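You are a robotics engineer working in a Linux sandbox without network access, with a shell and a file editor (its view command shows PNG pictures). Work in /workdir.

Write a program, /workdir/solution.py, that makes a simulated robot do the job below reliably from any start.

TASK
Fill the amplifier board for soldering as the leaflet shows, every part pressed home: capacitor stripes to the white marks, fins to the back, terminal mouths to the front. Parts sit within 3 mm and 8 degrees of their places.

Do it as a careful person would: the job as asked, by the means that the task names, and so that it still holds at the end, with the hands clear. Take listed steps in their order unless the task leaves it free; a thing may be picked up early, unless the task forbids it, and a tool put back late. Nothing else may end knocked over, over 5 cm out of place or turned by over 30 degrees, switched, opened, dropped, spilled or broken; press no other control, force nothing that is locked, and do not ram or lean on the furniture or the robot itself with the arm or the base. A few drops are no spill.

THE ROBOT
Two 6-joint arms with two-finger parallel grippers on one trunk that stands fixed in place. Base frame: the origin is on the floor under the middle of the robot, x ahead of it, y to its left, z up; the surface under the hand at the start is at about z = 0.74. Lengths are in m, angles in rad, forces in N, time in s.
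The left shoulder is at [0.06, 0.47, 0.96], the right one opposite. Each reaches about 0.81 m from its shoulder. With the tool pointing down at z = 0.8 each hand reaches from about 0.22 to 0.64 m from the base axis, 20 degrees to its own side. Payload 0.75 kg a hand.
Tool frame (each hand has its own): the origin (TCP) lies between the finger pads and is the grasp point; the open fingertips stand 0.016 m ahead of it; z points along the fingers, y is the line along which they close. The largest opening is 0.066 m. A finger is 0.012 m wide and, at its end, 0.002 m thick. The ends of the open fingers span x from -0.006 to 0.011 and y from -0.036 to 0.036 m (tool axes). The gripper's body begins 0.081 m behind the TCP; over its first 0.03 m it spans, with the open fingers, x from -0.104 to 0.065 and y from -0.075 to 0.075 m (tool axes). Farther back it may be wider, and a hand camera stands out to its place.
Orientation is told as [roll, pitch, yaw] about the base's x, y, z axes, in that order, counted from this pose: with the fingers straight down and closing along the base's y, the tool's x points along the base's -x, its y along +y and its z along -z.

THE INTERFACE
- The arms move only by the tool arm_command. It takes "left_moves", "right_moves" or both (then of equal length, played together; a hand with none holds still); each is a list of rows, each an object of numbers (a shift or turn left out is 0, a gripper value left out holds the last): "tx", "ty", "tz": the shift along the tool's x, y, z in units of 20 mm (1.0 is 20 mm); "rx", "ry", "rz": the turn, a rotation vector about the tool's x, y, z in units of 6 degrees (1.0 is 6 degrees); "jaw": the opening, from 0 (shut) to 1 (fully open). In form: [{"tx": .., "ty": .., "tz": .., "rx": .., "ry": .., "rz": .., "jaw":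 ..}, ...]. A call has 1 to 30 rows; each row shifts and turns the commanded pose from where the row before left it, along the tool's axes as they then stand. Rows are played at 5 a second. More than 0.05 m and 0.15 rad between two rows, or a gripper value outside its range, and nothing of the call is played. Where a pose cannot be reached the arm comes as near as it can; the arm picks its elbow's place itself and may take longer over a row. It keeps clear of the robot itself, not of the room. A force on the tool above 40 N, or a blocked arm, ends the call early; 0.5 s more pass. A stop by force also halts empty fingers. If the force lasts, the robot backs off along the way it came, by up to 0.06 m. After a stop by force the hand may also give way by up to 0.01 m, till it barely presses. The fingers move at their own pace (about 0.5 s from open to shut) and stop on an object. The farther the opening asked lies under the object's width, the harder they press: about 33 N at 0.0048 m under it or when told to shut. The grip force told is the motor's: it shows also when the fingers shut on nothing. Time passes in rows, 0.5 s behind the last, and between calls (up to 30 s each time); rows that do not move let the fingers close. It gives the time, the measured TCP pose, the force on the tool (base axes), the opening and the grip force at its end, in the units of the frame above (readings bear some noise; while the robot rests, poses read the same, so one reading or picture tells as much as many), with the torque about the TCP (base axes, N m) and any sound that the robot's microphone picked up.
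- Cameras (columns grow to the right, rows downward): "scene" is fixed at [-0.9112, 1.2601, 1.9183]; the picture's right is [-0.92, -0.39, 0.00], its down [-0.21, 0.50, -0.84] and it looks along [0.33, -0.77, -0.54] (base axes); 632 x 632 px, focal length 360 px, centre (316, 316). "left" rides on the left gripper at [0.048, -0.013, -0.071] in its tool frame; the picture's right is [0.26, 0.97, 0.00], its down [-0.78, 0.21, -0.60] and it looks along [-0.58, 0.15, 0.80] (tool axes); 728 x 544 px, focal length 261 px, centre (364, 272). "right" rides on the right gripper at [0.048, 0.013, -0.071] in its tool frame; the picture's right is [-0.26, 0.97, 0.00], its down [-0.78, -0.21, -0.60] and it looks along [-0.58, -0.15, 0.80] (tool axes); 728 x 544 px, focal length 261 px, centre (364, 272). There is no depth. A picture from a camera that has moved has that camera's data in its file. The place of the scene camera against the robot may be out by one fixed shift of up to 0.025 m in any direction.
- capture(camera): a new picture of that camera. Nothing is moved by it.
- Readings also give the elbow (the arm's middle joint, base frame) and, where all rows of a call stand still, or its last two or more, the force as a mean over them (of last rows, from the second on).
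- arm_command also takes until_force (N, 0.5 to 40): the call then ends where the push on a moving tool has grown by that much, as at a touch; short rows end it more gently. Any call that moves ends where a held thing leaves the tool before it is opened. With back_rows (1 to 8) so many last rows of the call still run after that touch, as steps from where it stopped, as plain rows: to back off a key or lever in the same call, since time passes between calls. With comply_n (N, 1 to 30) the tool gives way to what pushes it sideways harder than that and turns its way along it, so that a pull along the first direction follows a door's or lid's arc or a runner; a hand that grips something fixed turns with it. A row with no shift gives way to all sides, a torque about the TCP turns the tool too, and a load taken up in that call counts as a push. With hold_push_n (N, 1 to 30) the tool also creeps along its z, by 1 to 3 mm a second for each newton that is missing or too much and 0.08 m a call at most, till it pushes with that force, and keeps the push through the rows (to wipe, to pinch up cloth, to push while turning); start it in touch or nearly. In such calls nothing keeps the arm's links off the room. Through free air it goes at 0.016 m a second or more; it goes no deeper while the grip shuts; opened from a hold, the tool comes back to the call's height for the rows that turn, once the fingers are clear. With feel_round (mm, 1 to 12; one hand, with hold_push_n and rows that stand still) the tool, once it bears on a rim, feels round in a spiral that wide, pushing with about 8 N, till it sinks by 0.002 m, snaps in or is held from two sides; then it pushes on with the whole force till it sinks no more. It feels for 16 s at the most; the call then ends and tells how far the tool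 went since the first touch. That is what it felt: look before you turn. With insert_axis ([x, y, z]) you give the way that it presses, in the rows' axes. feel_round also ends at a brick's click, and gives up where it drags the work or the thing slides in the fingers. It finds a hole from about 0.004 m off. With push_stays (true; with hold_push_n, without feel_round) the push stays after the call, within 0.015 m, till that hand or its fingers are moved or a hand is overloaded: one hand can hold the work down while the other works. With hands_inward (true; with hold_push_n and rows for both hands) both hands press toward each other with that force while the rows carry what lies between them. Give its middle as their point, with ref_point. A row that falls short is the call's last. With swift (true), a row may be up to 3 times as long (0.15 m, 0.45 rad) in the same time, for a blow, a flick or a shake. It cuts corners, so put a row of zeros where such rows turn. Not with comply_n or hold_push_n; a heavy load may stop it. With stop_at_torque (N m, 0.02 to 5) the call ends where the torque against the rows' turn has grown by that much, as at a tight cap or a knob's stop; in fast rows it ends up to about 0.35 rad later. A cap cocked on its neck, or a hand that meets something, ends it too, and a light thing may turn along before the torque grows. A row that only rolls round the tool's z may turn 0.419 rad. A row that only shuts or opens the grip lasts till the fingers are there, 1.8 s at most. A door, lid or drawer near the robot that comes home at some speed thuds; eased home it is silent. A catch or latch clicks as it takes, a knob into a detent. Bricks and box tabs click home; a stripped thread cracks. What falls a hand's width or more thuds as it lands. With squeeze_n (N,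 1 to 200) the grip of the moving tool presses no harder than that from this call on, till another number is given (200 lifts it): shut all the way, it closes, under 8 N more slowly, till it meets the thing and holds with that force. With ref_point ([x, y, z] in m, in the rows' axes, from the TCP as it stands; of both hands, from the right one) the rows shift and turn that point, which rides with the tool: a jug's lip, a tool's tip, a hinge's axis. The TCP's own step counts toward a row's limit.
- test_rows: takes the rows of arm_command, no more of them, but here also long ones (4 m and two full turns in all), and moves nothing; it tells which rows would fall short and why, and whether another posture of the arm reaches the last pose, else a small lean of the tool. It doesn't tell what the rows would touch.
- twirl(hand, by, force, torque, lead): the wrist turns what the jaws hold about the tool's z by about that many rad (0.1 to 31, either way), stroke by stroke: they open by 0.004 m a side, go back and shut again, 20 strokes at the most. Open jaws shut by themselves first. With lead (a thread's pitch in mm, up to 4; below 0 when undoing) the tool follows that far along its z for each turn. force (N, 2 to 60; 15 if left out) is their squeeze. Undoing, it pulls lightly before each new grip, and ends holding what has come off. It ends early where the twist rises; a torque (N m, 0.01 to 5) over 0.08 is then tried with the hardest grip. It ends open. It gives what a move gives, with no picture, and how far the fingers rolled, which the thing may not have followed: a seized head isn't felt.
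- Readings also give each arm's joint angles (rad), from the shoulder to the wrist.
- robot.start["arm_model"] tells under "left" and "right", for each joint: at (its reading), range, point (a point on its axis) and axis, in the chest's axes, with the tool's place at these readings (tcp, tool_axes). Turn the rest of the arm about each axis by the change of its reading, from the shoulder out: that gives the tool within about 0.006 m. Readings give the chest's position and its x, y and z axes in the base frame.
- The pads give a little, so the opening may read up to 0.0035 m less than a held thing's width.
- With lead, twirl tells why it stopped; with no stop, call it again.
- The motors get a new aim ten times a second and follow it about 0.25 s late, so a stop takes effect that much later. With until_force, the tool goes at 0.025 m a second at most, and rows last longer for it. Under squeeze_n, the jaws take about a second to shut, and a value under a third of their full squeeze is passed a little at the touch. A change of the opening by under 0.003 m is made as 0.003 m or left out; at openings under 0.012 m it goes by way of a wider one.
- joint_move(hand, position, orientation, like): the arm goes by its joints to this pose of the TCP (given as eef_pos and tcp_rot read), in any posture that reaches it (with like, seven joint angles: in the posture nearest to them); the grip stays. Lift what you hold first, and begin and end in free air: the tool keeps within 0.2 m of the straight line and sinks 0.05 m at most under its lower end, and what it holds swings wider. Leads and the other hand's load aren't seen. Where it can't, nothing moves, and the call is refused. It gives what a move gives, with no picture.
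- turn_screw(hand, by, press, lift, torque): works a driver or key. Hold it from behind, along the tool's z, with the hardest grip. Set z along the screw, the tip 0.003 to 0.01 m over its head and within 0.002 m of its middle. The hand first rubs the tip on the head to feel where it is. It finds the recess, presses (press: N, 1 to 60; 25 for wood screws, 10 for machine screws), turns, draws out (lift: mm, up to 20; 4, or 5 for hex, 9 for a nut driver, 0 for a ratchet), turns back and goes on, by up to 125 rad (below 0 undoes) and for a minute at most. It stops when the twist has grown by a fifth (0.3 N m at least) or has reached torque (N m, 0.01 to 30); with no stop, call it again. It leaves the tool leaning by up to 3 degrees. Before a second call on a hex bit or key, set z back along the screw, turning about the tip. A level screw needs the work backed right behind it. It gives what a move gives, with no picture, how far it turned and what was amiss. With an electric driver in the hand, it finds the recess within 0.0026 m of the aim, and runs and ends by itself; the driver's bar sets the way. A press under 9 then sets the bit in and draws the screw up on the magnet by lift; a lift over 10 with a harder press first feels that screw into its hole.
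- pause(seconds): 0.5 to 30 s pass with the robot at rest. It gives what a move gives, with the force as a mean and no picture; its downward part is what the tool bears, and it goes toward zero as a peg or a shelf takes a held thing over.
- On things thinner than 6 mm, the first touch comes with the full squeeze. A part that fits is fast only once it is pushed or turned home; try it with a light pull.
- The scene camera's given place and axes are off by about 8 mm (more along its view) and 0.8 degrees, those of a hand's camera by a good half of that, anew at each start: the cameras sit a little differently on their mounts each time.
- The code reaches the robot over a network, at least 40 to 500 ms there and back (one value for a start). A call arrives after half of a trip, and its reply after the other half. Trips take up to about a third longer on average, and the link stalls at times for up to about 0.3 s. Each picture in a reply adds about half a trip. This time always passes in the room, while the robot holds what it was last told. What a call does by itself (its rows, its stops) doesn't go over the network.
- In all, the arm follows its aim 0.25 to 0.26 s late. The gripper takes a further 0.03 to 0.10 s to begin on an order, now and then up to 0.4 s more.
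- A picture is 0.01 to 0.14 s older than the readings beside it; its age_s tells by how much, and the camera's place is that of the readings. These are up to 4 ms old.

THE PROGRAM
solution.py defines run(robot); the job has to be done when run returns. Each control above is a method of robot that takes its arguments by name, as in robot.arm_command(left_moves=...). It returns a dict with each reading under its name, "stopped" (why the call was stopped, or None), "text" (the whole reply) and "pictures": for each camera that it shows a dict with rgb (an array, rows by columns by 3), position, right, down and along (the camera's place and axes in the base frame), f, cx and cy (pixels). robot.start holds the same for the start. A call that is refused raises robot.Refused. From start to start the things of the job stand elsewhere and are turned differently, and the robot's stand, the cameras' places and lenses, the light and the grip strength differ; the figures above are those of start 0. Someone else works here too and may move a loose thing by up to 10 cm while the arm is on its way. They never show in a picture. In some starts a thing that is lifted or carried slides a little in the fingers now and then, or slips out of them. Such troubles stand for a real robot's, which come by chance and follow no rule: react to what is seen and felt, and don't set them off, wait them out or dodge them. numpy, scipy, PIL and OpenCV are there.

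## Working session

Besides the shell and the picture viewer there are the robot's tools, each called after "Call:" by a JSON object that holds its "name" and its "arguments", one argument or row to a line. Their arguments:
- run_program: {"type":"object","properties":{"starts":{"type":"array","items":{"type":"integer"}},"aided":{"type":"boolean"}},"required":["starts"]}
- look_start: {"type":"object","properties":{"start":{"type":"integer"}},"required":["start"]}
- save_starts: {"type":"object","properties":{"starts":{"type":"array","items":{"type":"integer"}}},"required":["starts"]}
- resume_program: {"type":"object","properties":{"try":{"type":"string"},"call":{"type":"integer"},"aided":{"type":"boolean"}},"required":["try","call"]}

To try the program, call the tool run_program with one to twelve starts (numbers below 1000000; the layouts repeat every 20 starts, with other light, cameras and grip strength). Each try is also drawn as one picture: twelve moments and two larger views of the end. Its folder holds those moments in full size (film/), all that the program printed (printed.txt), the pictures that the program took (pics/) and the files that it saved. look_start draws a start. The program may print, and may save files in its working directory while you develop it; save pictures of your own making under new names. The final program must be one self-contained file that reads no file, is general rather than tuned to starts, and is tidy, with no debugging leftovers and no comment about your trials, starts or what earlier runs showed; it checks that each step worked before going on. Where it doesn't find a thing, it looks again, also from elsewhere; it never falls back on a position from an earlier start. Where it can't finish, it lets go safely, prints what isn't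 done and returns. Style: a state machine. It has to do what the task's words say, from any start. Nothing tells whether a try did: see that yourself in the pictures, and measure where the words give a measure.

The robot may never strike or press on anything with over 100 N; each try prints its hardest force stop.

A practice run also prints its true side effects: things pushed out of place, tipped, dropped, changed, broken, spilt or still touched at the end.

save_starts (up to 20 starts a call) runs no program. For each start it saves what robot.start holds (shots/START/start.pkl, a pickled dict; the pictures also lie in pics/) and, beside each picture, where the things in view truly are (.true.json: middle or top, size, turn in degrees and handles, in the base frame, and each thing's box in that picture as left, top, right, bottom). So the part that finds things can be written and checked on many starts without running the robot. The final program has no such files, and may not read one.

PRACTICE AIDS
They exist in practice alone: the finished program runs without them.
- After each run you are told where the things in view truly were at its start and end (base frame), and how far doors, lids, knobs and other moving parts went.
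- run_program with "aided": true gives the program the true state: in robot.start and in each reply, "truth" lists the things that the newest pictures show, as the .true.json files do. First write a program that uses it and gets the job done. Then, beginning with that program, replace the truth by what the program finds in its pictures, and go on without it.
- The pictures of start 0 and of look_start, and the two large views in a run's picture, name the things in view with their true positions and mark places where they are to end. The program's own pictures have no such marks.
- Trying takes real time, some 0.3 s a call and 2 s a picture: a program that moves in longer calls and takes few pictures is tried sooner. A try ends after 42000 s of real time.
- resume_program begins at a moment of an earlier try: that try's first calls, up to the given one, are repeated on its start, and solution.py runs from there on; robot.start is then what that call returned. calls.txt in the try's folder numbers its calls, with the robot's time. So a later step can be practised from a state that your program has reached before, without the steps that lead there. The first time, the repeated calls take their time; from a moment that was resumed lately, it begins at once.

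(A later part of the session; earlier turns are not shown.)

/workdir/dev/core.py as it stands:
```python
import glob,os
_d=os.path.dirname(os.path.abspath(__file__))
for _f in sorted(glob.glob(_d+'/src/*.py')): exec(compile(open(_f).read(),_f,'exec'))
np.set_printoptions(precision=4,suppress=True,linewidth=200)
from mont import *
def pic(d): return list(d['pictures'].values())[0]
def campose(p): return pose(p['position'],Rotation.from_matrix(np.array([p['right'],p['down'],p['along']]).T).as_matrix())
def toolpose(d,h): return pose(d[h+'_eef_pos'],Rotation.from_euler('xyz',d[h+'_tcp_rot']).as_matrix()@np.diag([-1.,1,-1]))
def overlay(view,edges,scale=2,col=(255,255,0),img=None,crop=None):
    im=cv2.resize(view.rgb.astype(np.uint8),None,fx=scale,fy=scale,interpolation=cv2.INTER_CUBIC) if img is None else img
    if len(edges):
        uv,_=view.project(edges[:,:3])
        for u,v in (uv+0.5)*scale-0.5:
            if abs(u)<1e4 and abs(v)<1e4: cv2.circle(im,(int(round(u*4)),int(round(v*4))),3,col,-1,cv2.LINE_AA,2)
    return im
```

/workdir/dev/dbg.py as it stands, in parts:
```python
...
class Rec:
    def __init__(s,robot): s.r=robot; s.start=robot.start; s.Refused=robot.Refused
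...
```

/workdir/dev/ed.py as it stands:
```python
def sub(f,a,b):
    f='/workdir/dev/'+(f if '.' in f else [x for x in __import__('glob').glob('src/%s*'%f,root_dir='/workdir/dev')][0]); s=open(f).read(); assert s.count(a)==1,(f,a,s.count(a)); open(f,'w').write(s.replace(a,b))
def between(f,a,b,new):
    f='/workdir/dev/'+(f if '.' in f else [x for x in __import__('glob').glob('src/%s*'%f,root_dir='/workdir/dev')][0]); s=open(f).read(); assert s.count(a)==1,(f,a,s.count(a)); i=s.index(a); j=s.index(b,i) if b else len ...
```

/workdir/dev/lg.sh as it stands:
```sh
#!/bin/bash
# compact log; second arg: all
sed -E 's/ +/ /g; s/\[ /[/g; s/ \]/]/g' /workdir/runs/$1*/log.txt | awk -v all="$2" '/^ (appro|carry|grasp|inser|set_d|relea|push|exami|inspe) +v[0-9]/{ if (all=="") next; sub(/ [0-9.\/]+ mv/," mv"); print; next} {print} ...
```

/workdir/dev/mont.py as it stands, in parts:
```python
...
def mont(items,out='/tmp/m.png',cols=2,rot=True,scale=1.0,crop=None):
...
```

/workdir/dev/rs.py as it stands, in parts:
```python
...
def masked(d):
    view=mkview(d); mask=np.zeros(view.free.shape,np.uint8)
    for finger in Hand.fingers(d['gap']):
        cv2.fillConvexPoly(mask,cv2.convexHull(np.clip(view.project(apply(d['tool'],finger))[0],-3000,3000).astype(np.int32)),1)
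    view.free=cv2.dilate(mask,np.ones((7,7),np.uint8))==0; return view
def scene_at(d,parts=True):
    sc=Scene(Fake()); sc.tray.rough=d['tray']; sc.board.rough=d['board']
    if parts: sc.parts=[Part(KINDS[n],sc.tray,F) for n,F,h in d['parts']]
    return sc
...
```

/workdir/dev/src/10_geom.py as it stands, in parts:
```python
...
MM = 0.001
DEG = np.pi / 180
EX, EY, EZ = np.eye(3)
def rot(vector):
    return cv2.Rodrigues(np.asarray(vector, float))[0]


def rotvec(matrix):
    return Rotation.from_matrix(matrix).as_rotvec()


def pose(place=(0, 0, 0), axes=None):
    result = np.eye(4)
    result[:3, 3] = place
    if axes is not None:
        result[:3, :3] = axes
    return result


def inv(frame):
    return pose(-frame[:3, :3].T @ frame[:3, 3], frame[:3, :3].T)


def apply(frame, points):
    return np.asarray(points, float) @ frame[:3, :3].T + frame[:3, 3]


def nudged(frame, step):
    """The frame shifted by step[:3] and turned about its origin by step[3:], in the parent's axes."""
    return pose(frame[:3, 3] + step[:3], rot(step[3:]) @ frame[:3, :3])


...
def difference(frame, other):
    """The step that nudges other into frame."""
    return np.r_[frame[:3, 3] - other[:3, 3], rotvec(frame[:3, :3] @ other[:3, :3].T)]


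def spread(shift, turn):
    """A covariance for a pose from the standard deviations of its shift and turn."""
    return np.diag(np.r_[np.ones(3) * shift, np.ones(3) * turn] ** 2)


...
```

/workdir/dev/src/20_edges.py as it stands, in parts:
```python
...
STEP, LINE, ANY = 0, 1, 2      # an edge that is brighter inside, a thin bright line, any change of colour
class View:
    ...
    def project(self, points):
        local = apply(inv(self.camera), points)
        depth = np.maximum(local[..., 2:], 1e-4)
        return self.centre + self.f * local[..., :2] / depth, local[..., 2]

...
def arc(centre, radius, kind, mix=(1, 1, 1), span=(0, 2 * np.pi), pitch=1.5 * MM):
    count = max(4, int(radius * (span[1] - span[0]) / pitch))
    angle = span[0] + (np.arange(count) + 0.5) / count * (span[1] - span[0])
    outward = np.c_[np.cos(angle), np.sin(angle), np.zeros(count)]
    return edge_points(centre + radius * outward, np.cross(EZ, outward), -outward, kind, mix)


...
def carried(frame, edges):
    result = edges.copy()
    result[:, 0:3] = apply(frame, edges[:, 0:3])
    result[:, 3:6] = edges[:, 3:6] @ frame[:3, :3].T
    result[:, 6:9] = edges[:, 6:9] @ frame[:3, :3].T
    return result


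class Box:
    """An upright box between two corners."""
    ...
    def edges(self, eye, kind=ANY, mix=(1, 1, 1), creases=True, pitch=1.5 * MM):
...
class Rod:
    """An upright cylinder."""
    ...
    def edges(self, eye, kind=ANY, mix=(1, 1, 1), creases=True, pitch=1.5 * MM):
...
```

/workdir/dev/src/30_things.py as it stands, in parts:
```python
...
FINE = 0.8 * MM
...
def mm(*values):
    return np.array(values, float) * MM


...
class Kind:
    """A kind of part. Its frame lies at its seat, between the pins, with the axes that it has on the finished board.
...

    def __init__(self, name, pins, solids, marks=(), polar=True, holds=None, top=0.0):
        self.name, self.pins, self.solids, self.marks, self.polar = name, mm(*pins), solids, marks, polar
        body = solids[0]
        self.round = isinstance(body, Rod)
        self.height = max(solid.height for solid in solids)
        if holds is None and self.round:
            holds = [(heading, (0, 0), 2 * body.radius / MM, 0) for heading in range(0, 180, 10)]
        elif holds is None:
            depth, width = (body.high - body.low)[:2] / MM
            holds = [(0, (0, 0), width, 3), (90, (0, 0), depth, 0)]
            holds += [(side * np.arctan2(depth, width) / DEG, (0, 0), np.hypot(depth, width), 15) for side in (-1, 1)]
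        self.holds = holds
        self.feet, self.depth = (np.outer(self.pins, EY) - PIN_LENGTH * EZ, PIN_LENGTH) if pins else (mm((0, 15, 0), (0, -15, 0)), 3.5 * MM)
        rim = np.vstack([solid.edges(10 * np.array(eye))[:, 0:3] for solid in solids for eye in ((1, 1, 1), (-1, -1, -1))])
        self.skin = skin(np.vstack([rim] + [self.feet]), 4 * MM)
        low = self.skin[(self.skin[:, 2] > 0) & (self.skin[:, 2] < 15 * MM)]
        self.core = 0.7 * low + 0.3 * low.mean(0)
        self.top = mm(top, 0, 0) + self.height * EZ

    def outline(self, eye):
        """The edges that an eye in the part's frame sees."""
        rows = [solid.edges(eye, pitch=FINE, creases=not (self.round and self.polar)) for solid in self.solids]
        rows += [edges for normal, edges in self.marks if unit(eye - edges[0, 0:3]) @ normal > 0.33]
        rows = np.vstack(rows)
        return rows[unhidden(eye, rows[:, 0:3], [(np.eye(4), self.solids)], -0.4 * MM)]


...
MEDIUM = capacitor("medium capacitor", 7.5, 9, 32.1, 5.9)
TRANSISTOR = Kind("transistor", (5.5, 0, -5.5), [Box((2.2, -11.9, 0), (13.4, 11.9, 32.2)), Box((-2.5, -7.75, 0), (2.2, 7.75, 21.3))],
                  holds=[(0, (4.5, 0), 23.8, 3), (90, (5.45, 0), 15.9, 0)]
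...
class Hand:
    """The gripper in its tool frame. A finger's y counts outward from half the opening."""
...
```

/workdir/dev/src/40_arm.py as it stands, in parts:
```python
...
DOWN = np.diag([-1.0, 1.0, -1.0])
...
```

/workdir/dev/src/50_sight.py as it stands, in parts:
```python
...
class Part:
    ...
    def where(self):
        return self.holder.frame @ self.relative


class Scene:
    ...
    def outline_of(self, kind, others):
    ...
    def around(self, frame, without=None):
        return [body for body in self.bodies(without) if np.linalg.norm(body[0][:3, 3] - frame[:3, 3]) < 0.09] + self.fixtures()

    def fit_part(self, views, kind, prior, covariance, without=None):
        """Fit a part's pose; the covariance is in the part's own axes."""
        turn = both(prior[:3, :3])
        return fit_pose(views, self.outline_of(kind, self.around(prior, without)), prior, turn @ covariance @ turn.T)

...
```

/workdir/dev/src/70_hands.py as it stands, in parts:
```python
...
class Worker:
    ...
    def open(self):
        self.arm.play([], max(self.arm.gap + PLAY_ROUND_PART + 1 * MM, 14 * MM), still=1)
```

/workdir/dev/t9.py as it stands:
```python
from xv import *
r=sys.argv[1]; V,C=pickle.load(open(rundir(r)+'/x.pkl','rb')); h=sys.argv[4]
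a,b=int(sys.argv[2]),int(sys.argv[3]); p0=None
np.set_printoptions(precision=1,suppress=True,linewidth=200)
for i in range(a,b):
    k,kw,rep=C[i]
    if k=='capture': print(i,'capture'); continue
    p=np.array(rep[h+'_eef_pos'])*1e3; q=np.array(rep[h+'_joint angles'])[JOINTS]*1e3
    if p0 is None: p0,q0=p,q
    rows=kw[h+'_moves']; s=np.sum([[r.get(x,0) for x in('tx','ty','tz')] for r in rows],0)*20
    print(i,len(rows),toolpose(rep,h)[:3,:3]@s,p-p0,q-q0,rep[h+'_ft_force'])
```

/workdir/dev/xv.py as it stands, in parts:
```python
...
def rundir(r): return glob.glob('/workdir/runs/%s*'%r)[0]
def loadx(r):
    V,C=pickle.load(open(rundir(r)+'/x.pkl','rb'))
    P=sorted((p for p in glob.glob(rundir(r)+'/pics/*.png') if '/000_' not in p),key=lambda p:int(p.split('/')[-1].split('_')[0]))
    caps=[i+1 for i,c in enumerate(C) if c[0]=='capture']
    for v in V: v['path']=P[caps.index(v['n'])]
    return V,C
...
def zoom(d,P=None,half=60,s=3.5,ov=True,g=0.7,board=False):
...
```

```bash
cd /workdir/dev && for s in 2 3 6 8 9 10; do echo == $s; ./lg.sh 022_start$s all | awk '/^terminal/{exit} {print}' | grep -E "^fuse|^ land|^ inse |^ push |TROUBLE INS|PUSH|^ relea" | sed -E 's/ mv [0-9.]+//; s/ calls.*//; s/ call .*//' | cut -c1-170; done; python3 - <<'E'
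import sys; sys.argv=['']
from xv import *
V,C=pickle.load(open(rundir('022_start9')+'/x.pkl','rb'))
for i in range(1165,1176):
    k,kw,r=C[i]; print(i+1,k,len(kw.get('left_moves',[])),r.get('left_eef_pos'),r.get('left_finger_gap'),r.get('left_finger_force'),r.get('left_ft_force'),r.get('heard'))
E
```

```text
== 2
fuse [-43. 113.] [-105.6 45.4] left hd -90 ln -0 h 5 -> board
 land [-0.7 0.4 4.4] [0.2 0.5 0.1]
 inse 5:-0.4,-0.4,2.1(8) 10:-0.3,-0.6,0.6(15) 14:-0.1,-0.4,-2.4(16)S
 relea v30 fit 0.78 [-0.1 -0.7 -0.1] [0. -0. -0.] gap 17.7 ([0.531, 0.113], 90.0, 12, 0.795)
fuse [-43. 62.] [-105.7 -45.1] left hd 90 ln -21 h 6 -> board
 land [0.6 0.2 2.] [0.1 -0.2 -0.]
 relea v35 fit 0.65 [-0.3 0.9 0.1] [0.1 -0. -0.6] gap 17.7 ([0.46, -0.045], -90.0, 11, 0.758)
fuse [-43. 62.] [-105.3 -44.1] left hd 90 ln -21 h 6 -> board
 land [-0.2 -0.7 4.3] [-0.3 0.1 0.2]
 inse 5:-0.4,0.2,3.1(9) 10:-0.0,0.2,1.4(14) 14:0.4,0.1,-3.0(17)S
 relea v40 fit 0.62 [0. 0. 0.] [-0.1 0. 0.7] gap 17.7 ([0.531, 0.063], -90.0, 11, 0.795)
== 3
fuse [-43. 113.] [-105.7 45.3] left hd -90 ln 6 h 5 -> board
 land [0.2 -0.7 4.] [-0.3 -0.4 -0.2]
 inse 5:0.5,0.3,3.0(10) 10:0.1,0.2,0.7(13) 14:-0.2,0.2,-0.5(17) 18:-0.8,0.0,-5.3(18)
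 TROUBLE INSERT the fuse is held so that the hand has no room at its seat
fuse [-43. 113.] [-105.7 -45.2] right hd -90 ln -21 h 6 -> [-105. 45.]
 land [-0.8 -0.2 0.2] [-0.2 0.5 -0.1]
 relea v36 fit 0.78 [-0. -0. -0.1] [0.3 -0. -0.3] gap 17.6 ([0.46, -0.045], -90.0, 11, 0.758)
fuse [-43. 113.] [-105. -45.] right hd -90 ln -21 h 6 -> [-105. 45.]
 land [0.5 -0.4 1.5] [-0. -0.1 0.3]
 relea v41 fit 0.75 [0.7 -1.2 -0.1] [0.1 0.1 -0.] gap 17.6 ([0.461, -0.046], -90.0, 11, 0.758)
fuse [-43. 113.] [-104.3 -46.2] right hd 90 ln 24 h 6 -> [-105. 45.]
 land [-0.8 -0.2 -0.5] [0.2 -0.2 -0.2]
 relea v46 fit 0.70 [0.2 0.1 -0.1] [-0.4 0. -0.4] gap 17.6 ([0.46, 0.045], -90.0, 11, 0.758)
fuse [-43. 113.] [-104.8 45.1] left hd -90 ln 6 h 5 -> board
 land [0.1 0.5 4.7] [0.1 0.1 0.]
 inse 5:-0.1,-0.1,3.6(7) 10:-0.2,0.0,2.0(14) 14:-1.1,-0.1,-2.1(15)S
 relea v51 fit 0.77 [-0.1 1. -0.1] [0.3 -0. -0.1] gap 17.6 ([0.531, 0.114], -90.0, 11, 0.795)
== 6
fuse [-43. 113.] [-105.6 45.4] left hd -90 ln 6 h 5 -> board
 land [-0.1 0.5 5.2] [-0.1 0. 0.1]
 inse 5:-0.4,0.1,4.1(10) 10:-0.3,0.1,2.4(12) 14:-0.7,-0.0,-0.7(16)S
 relea v30 fit 0.77 [0. 0.6 -0.1] [0.1 0. -0.2] gap 17.8 ([0.531, 0.113], -90.0, 11, 0.795)
fuse [-43. 62.] [-105.7 -45.] right hd 90 ln 24 h 6 -> [-105. 45.]
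 land [0.6 -0.6 3.6] [-0.2 -0.1 0.1]
 relea v35 fit 0.64 [-1.1 0. -0.1] [-0.2 -0.1 0.2] gap 17.8 ([0.459, 0.045], -90.0, 51, 0.757)
fuse [-43. 62.] [-106.1 45.] left hd -90 ln 18 h 6 -> board
 land [0.1 -0.2 4.8] [-0.3 -0.2 0.]
 inse 5:0.3,0.2,3.4(11) 10:0.1,0.2,2.0(15) 14:-0.3,0.2,1.5(18) 18:-0.6,0.1,-2.2(19)S
 relea v40 fit 0.75 [-0. 0.3 -0.2] [0.5 -0. -0.2] gap 17.8 ([0.53, 0.063], -90.0, 55, 0.794)
== 8
fuse [-43. 113.] [-105.6 45.4] left hd -90 ln 6 h 5 -> board
 land [0.1 -0.7 4.2] [-0.2 -0.2 0.1]
 inse 5:0.7,0.1,4.0(8) 10:0.4,-0.1,2.8(16) 14:0.1,-0.3,-1.1(16) 18:-1.0,-0.5,-5.8(17)
 TROUBLE INSERT the fuse is held so that the hand has no room at its seat
== 9
fuse [-43. 113.] [-105.6 45.5] left hd -90 ln -0 h 5 -> board
 land [0. -0.5 4.1] [0.1 -0. -0.1]
 inse 5:0.4,0.0,3.7(9) 10:0.1,-0.4,2.0(14) 14:0.3,-0.1,-0.9(16) 18:0.8,-0.0,-4.6(18)
 TROUBLE INSERT the fuse is held so that the hand has no room at its seat
fuse [-43. 113.] [-105.6 -45.] left hd -90 ln 21 h 6 -> board
fuse [-43. 113.] [-105.8 -45.3] left hd 90 ln -21 h 6 -> board
 land [-0.1 -0.4 4.8] [-0.3 -0.2 -0.]
 inse 5:0.3,-0.2,2.9(6) 10:0.9,-0.3,-1.6(10)S
 relea v37 fit 0.44 [-0.3 0.5 -0.1] [-0.1 -0. -1.1] gap 17.6 ([0.53, 0.114], -90.0, 12, 0.795)
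== 10
fuse [-43. 113.] [-105.6 45.4] left hd -90 ln 3 h 5 -> board
 land [0.3 -0.4 3.1] [-0.2 -0. 0.1]
 inse 5:0.2,0.1,2.6(8) 10:0.3,0.3,1.9(14) 14:0.3,0.3,-1.8(15)S
 relea v30 fit 0.78 [-0. 0.3 -0.2] [0.4 -0. -0.1] gap 17.8 ([0.531, 0.113], -90.0, 11, 0.795)
fuse [-43. 62.] [-105.6 -45.1] left hd 90 ln -21 h 6 -> board
 land [0.3 0.3 2.3] [-0.1 -0.2 0.3]
 relea v35 fit 0.67 [-0.6 -0.5 0.] [-0.1 -0.1 -0.5] gap 17.8 ([0.459, 0.044], -90.0, 11, 0.758)
fuse [-43. 62.] [-105.6 44.5] left hd -90 ln 18 h 6 -> board
 land [0.4 -0.3 4.7] [-0.3 -0.1 0.1]
 inse 5:0.4,0.4,2.2(10) 10:0.4,0.4,2.0(14) 14:0.3,0.6,-1.5(17)S
 relea v40 fit 0.78 [0. 0.5 -0.2] [0.4 -0. -0.2] gap 17.8 ([0.531, 0.062], -90.0, 13, 0.795)
1166 capture 0 None None None None None
1167 arm_command 1 [0.6448, 0.2749, 0.8222] 0.0315 0.1 [-8.5, 3.6, 1.2] None
1168 arm_command 1 [0.6461, 0.2779, 0.8205] 0.0315 0.0 [-7.3, 1.7, 0.3] None
1169 arm_command 1 [0.6488, 0.2788, 0.8263] 0.0315 0.0 [5.7, -1.8, -1.5] None
1170 arm_command 1 [0.6472, 0.279, 0.8251] 0.0315 0.1 [-6.9, 2.2, 0.7] None
1171 arm_command 7 [0.648, 0.2628, 0.8053] 0.0328 4.5 [-1.9, -1.2, 12.6] None
1172 arm_command 2 [0.649, 0.265, 0.8049] 0.033 5.2 [0.2, -1.1, 17.1] None
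1173 arm_command 2 [0.6498, 0.2625, 0.8071] 0.0315 3.0 [5.5, -1.5, 4.5] None
1174 arm_command 2 [0.6502, 0.2623, 0.8071] 0.0315 2.7 [6.6, -2.7, 3.7] None
1175 arm_command 1 [0.6491, 0.2629, 0.8045] 0.0405 0.3 [5.6, -2.3, 0.3] None
1176 arm_command 8 [0.6486, 0.2681, 0.8607] 0.0405 0.1 [-5.7, 2.0, 0.1] None
```

```bash
cd /workdir/dev && python3 t9.py 022_start9 1163 1174 left; python3 - <<'E'
import sys; sys.argv=['']
from xv import *
V,C=loadx('022_start9'); print([ {k:round(v,2) for k,v in r.items()} for r in C[1170][1]['left_moves']])
V2,_=loadx('022_start10')
it=[('9:%d'%i,zoom(V[i],P=V[246]['parts'][[p[0] for p in V[246]['parts']].index('transistor')][1][:3,3] if 0 else np.array([.645,.275,.78]),half=80,s=2.25)) for i in (246,247)]
it+=[('10:%d'%i,zoom(V2[i],half=80,s=2.25,ov=ov)) for i in (191,196,186) for ov in (True,False)]
mont(it,cols=4,rot=False)
E
for s in 3 9; do ./lg.sh 022_start$s all | grep -B3 -A3 -m1 "TROUBLE INSERT the fuse"; done
```

```text
1163 capture
1164 13 [  9.5 297.1 -56.2] [0. 0. 0.] [0. 0. 0. 0. 0. 0.] [-1.7, 0.8, 0.9]
1165 capture
1166 1 [ -1.3  -3.7 -11. ] [ -3.6  -4.1 -15.7] [  9.  63. -75.   0.  50.   0.] [-8.5, 3.6, 1.2]
1167 1 [ 1.4  4.4 -2.8] [ -2.3  -1.1 -17.4] [  4.  68. -80.   0.  50.  -9.] [-7.3, 1.7, 0.3]
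1168 1 [ 4.2 -0.7 23.6] [  0.4  -0.2 -11.6] [  2.  65. -91.   0.  52.   0.] [5.7, -1.8, -1.5]
1169 1 [ -5.7  -1.2 -18.9] [ -1.2   0.  -12.8] [  4.  65. -89.  -7.  59.   0.] [-6.9, 2.2, 0.7]
1170 7 [ -0.7  -1.6 -41.1] [ -0.4 -16.2 -32.6] [ 25.  89. -68.   7. -13.  -3.] [-1.9, -1.2, 12.6]
1171 2 [ 0.4  4.1 -3.7] [  0.6 -14.  -33. ] [ 21.  82. -51.   5. -28.  -3.] [0.2, -1.1, 17.1]
1172 2 [-1.8  4.5 -4.2] [  1.4 -16.5 -30.8] [ 25.  84. -61.   5. -23.  -3.] [5.5, -1.5, 4.5]
1173 2 [0. 0. 0.] [  1.8 -16.7 -30.8] [ 25.  84. -61.   5. -27.  -3.] [6.6, -2.7, 3.7]
[{'tx': 0.12, 'ty': 0.05, 'tz': 0.49, 'rx': -0.01, 'ry': 0.06, 'rz': -0.03}, {'tx': 0.03, 'ty': -0.01, 'tz': 0.26, 'rx': 0.03, 'ry': 0.0, 'rz': -0.01}, {'tx': 0.02, 'ty': 0.01, 'tz': 0.26, 'rx': 0.0, 'ry': -0.0, 'rz': -0.0}, {'tx': 0.02, 'ty': 0.01, 'tz': 0.26, 'rx': 0.0, 'ry': -0.0, 'rz': -0.0}, {'tx': 0.02, 'ty': 0.01, 'tz': 0.26, 'rx': 0.0, 'ry': -0.0, 'rz': -0.0}, {'tx': 0.02, 'ty': 0.01, 'tz': 0.26, 'rx': 0.0, 'ry': -0.0, 'rz': -0.0}, {'tx': 0.02, 'ty': 0.01, 'tz': 0.26, 'rx': 0.0, 'ry': -0.0, 'rz': -0.0}]
 inse 5:0.5,0.3,3.0(10) 10:0.1,0.2,0.7(13) 14:-0.2,0.2,-0.5(17) 18:-0.8,0.0,-5.3(18)
 inser v30 mv 0.6 fit 0.64 [-1.2 -0. -0.8] [-0. -6.5 0.1] gap 8.6 ([0.531, 0.113], -90.0, 14, 0.795)
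 inser v31 mv 1.4 fit 0.65 [-0.1 -0.1 -0.1] [-0.3 -0.5 -0.3] gap 8.6 ([0.53, 0.112], -90.0, 11, 0.811)
 TROUBLE INSERT the fuse is held so that the hand has no room at its seat call 100
 RECOVER -> LAY_DOWN 102 home 0
 LAY_DOWN -> CHOOSE 106 home 0
fuse [-43. 113.] [-105.7 -45.2] right hd -90 ln -21 h 6 -> [-105. 45.] call 106 t 305
 inse 5:0.4,0.0,3.7(9) 10:0.1,-0.4,2.0(14) 14:0.3,-0.1,-0.9(16) 18:0.8,-0.0,-4.6(18)
 inser v30 mv 0.8 fit 0.58 [1.1 0.1 -0.4] [0.2 -5. 0.4] gap 8.5 ([0.53, 0.114], 90.0, 14, 0.795)
 inser v31 mv 9.4 fit 0.49/0.57 [-1.4 -0.1 1.2] [-0.4 -5.2 0.1] gap 8.5 ([0.531, 0.113], 90.0, 12, 0.806)
 TROUBLE INSERT the fuse is held so that the hand has no room at its seat call 92
 RECOVER -> LAY_DOWN 94 home 0
 LAY_DOWN -> CHOOSE 98 home 0
fuse [-43. 113.] [-105.6 -45.] left hd -90 ln 21 h 6 -> board call 98 t 272
```

View /tmp/m.png

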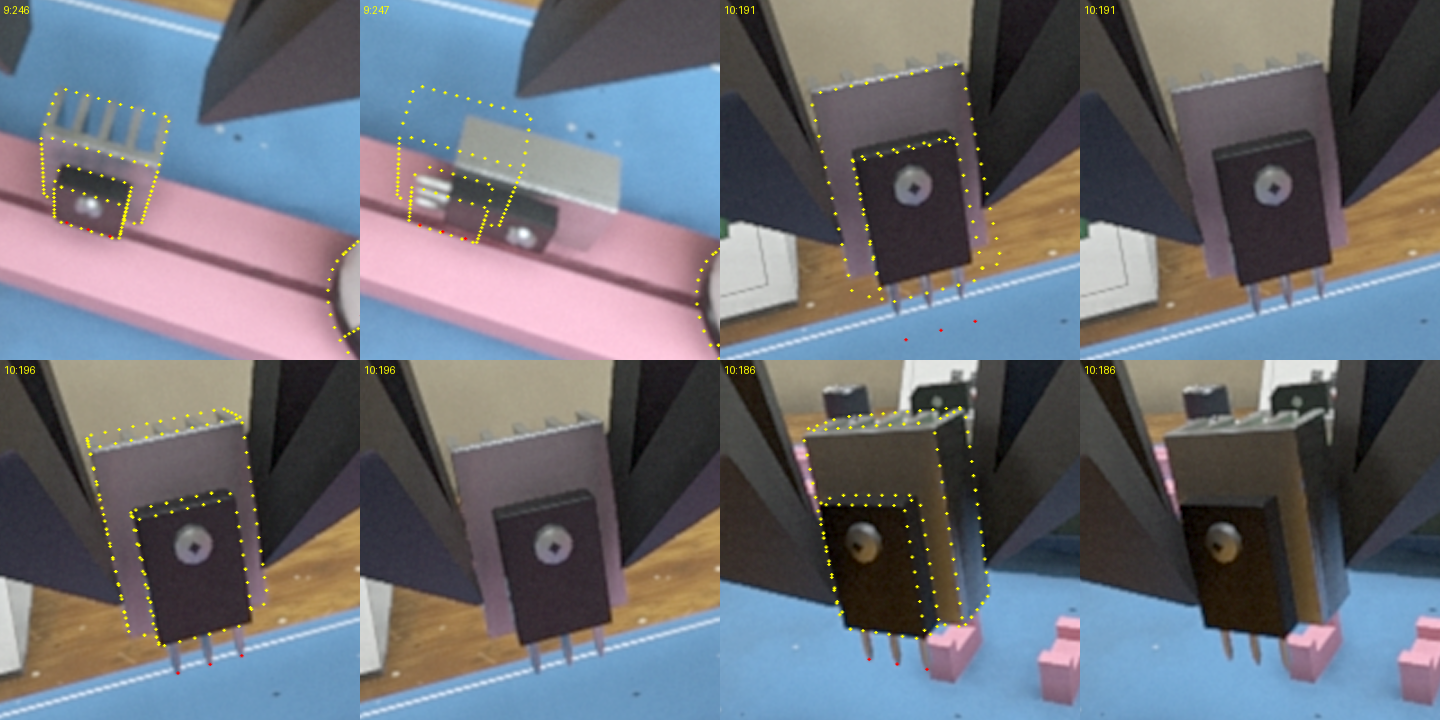

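```bash
cd /workdir/dev && cat > t11.py <<'E'
from xv import *
np.set_printoptions(precision=1,suppress=True,linewidth=200)
V,C=loadx('022_start9'); d=V[246]
F=min((F for n,F,h in d['parts'] if n=='transistor'),key=lambda F:np.linalg.norm(F[:3,3]-d['tool'][:3,3]))
print('part',F[:3,3]*1e3,rotvec(F[:3,:3])/DEG,'n',d['n'])
T0=toolpose(C[1164][2],'left'); print('reading',T0[:3,3]*1e3,'calibrated',d['tool'][:3,3]*1e3,difference(d['tool'],T0)[3:]/DEG)
for i in [1164]+list(range(1166,1173)):
    T=toolpose(C[i][2],'left'); T=nudged(d['tool'],difference(T,T0)); W=inv(F)@T
    print(i+1,'pad',apply(W,Hand.PAD)*1e3,'rot',rotvec(W[:3,:3]@DOWN.T)/DEG,C[i][2]['t'])
E
python3 t11.py; grep -E "^(116[4-9]|117[0-3]) " ../runs/022_start9/calls.txt | cut -c1-200; ls ../runs/022_start9/ ../runs/022_start9/film
```

```text
part [635.8 292.7 765.8] [ 0.3 -1.2  1. ] n 1166
reading [648.4 279.  837.9] calibrated [642.9 293.1 835.7] [4.1 1.3 1.3]
1165 pad [ 7.1  0.5 57.6] rot [-0.8 -4.7  0.5] 1766.5
1167 pad [ 2.7 -3.5 42. ] rot [-0.1 -2.7 -0.2] 1768.0
1168 pad [ 4.  -0.5 40.3] rot [-0.  -2.7 -0.4] 1769.0
1169 pad [ 7.   0.3 46. ] rot [-0.3 -3.4  0.2] 1769.9
1170 pad [ 5.3  0.7 44.9] rot [ 0.3 -3.  -0.1] 1771.0
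1171 pad [  5.6 -15.8  25.1] rot [-1.  -4.1 -1. ] 1773.2
1172 pad [  6.7 -13.7  24.7] rot [-1.1 -4.5 -0.8] 1774.4
1173 pad [  7.6 -16.2  26.8] rot [-1.2 -4.8 -1. ] 1775.8
1164 1758.9 s capture
1165 1766.5 s arm_command
1166 1766.8 s capture
1167 1768.0 s arm_command
1168 1769.0 s arm_command
1169 1769.9 s arm_command
1170 1771.0 s arm_command
1171 1773.2 s arm_command
1172 1774.4 s arm_command
1173 1775.8 s arm_command
../runs/022_start9/:
calls.txt
film
film.png
log.txt
pics
printed.txt
solution.py
x.pkl

../runs/022_start9/film:
00_0s.png
01_55s.png
02_122s.png
03_203s.png
04_328s.png
05_534s.png
06_819s.png
07_1018s.png
08_1254s.png
09_1543s.png
10_1900s.png
11_2298s.png
```

```bash
cd /workdir/dev && python3 - <<'E'
from ed import *
sub('30','''    def __init__(self, name, pins, solids, marks=(), polar=True, holds=None, top=0.0):
        self.name, self.pins, self.solids, self.marks, self.polar = name, mm(*pins), solids, marks, polar
''','''    def __init__(self, name, pins, solids, marks=(), polar=True, holds=None, top=0.0, looks=None):
        self.name, self.pins, self.solids, self.marks, self.polar = name, mm(*pins), solids, marks, polar
        self.looks = looks or solids
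        self.wires = [Rod(0.55, -6.3, 0.8, y=y) for y in pins]
''')
sub('30','''            holds += [(side * np.arctan2(depth, width) / DEG, (0, 0), np.hypot(depth, width), 15) for side in (-1, 1)]
''','')
sub('30','''        rows = [solid.edges(eye, pitch=FINE, creases=not (self.round and self.polar)) for solid in self.solids]
''','''        rows = [solid.edges(eye, pitch=FINE, creases=not (self.round and self.polar)) for solid in self.looks]
        rows += [sides[np.abs(sides[:, 5]) > 0.5] for sides in (wire.edges(eye, pitch=FINE) for wire in self.wires)]
''')
sub('30','[(np.eye(4), self.solids)], -0.4 * MM)]','[(np.eye(4), self.looks)], -0.4 * MM)]')
between('30','TRANSISTOR = Kind(','BIG = ','''PACKAGE = Box((-2.5, -7.75, 0), (2.2, 7.75, 21.3))
TRANSISTOR = Kind("transistor", (5.5, 0, -5.5), [Box((2.2, -11.9, 0), (13.4, 11.9, 32.2)), PACKAGE],
                  [(-EX, carried(pose(mm(-3.3, 0, 15), rot(-np.pi / 2 * EY)), arc(np.zeros(3), 2.8 * MM, STEP, pitch=FINE)))],
                  holds=[(0, (4.5, 0), 23.8, 3), (90, (5.45, 0), 15.9, 0)] + [(side * 41, (6.6, -side), 25.3, 15) for side in (-1, 1)], top=3.7,
                  looks=[PACKAGE, Box((2.2, -11.9, 0), (4.7, 11.9, 32.2))] + [Box((4.7, y - 0.65, 0), (13.4, y + 0.65, 32.2)) for y in np.linspace(-11.25, 11.25, 5)])
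''')
E
cat > t12.py <<'E'
from rs import *
it=[]
for r,idx in (('022_start10',(196,186,190,189)),('022_start9',(246,251))):
    V,_=loadx(r)
    for i in idx:
        d=V[i]; n,F,h=min((p for p in d['parts'] if p[0]=='transistor'),key=lambda p:np.linalg.norm(p[1][:3,3]-d['tool'][:3,3]))
        sc=scene_at(d); part=min(sc.parts,key=lambda p:np.linalg.norm(p.where[:3,3]-F[:3,3])); v=masked(d)
        fit=sc.fit_part([v],TRANSISTOR,F,spread(.6*MM,1.5*DEG),part); print(r,i,fit.agreement,fit.count,difference(fit.frame,F)*[1e3,1e3,1e3,57,57,57])
        P=apply(F,mm(5,0,14)); half=85*0.075/np.linalg.norm(v.camera[:3,3]-P); s=240/half
        im=zoom(d,P,half=half,s=s,ov=False); u,w=v.project(P)[0]; E=sc.outline_of(TRANSISTOR,sc.around(F,part))(v,fit.frame)
        for p in (np.array([u,w])-v.project(E[:,:3])[0])*s+half*s: cv2.circle(im,(int(p[0]*4),int(p[1]*4)),4,(255,255,0),-1,cv2.LINE_AA,2)
        it.append((i,im))
mont(it,cols=3,rot=False)
E
python3 t12.py
```

```text
022_start10 196 0.4853891946032401 241 [-0.5   0.05  0.29  0.45  3.06  0.43]
022_start10 186 0.40314482326451717 317 [-0.32 -0.18  0.28  0.07 -0.52 -0.31]
022_start10 190 0.6081199844554812 308 [-0.   -0.01 -0.05  0.02  0.35  0.22]
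022_start10 189 0.45148695197398575 368 [ 0.09  0.04  0.08  0.17 -0.53  0.07]
022_start9 246 0.444049022497287 259 [-0.04  0.01  0.02  0.09  0.27 -0.56]
022_start9 251 0.47085195493498594 400 [-0.07 -0.02  0.01 -0.02  0.11  0.02]
```

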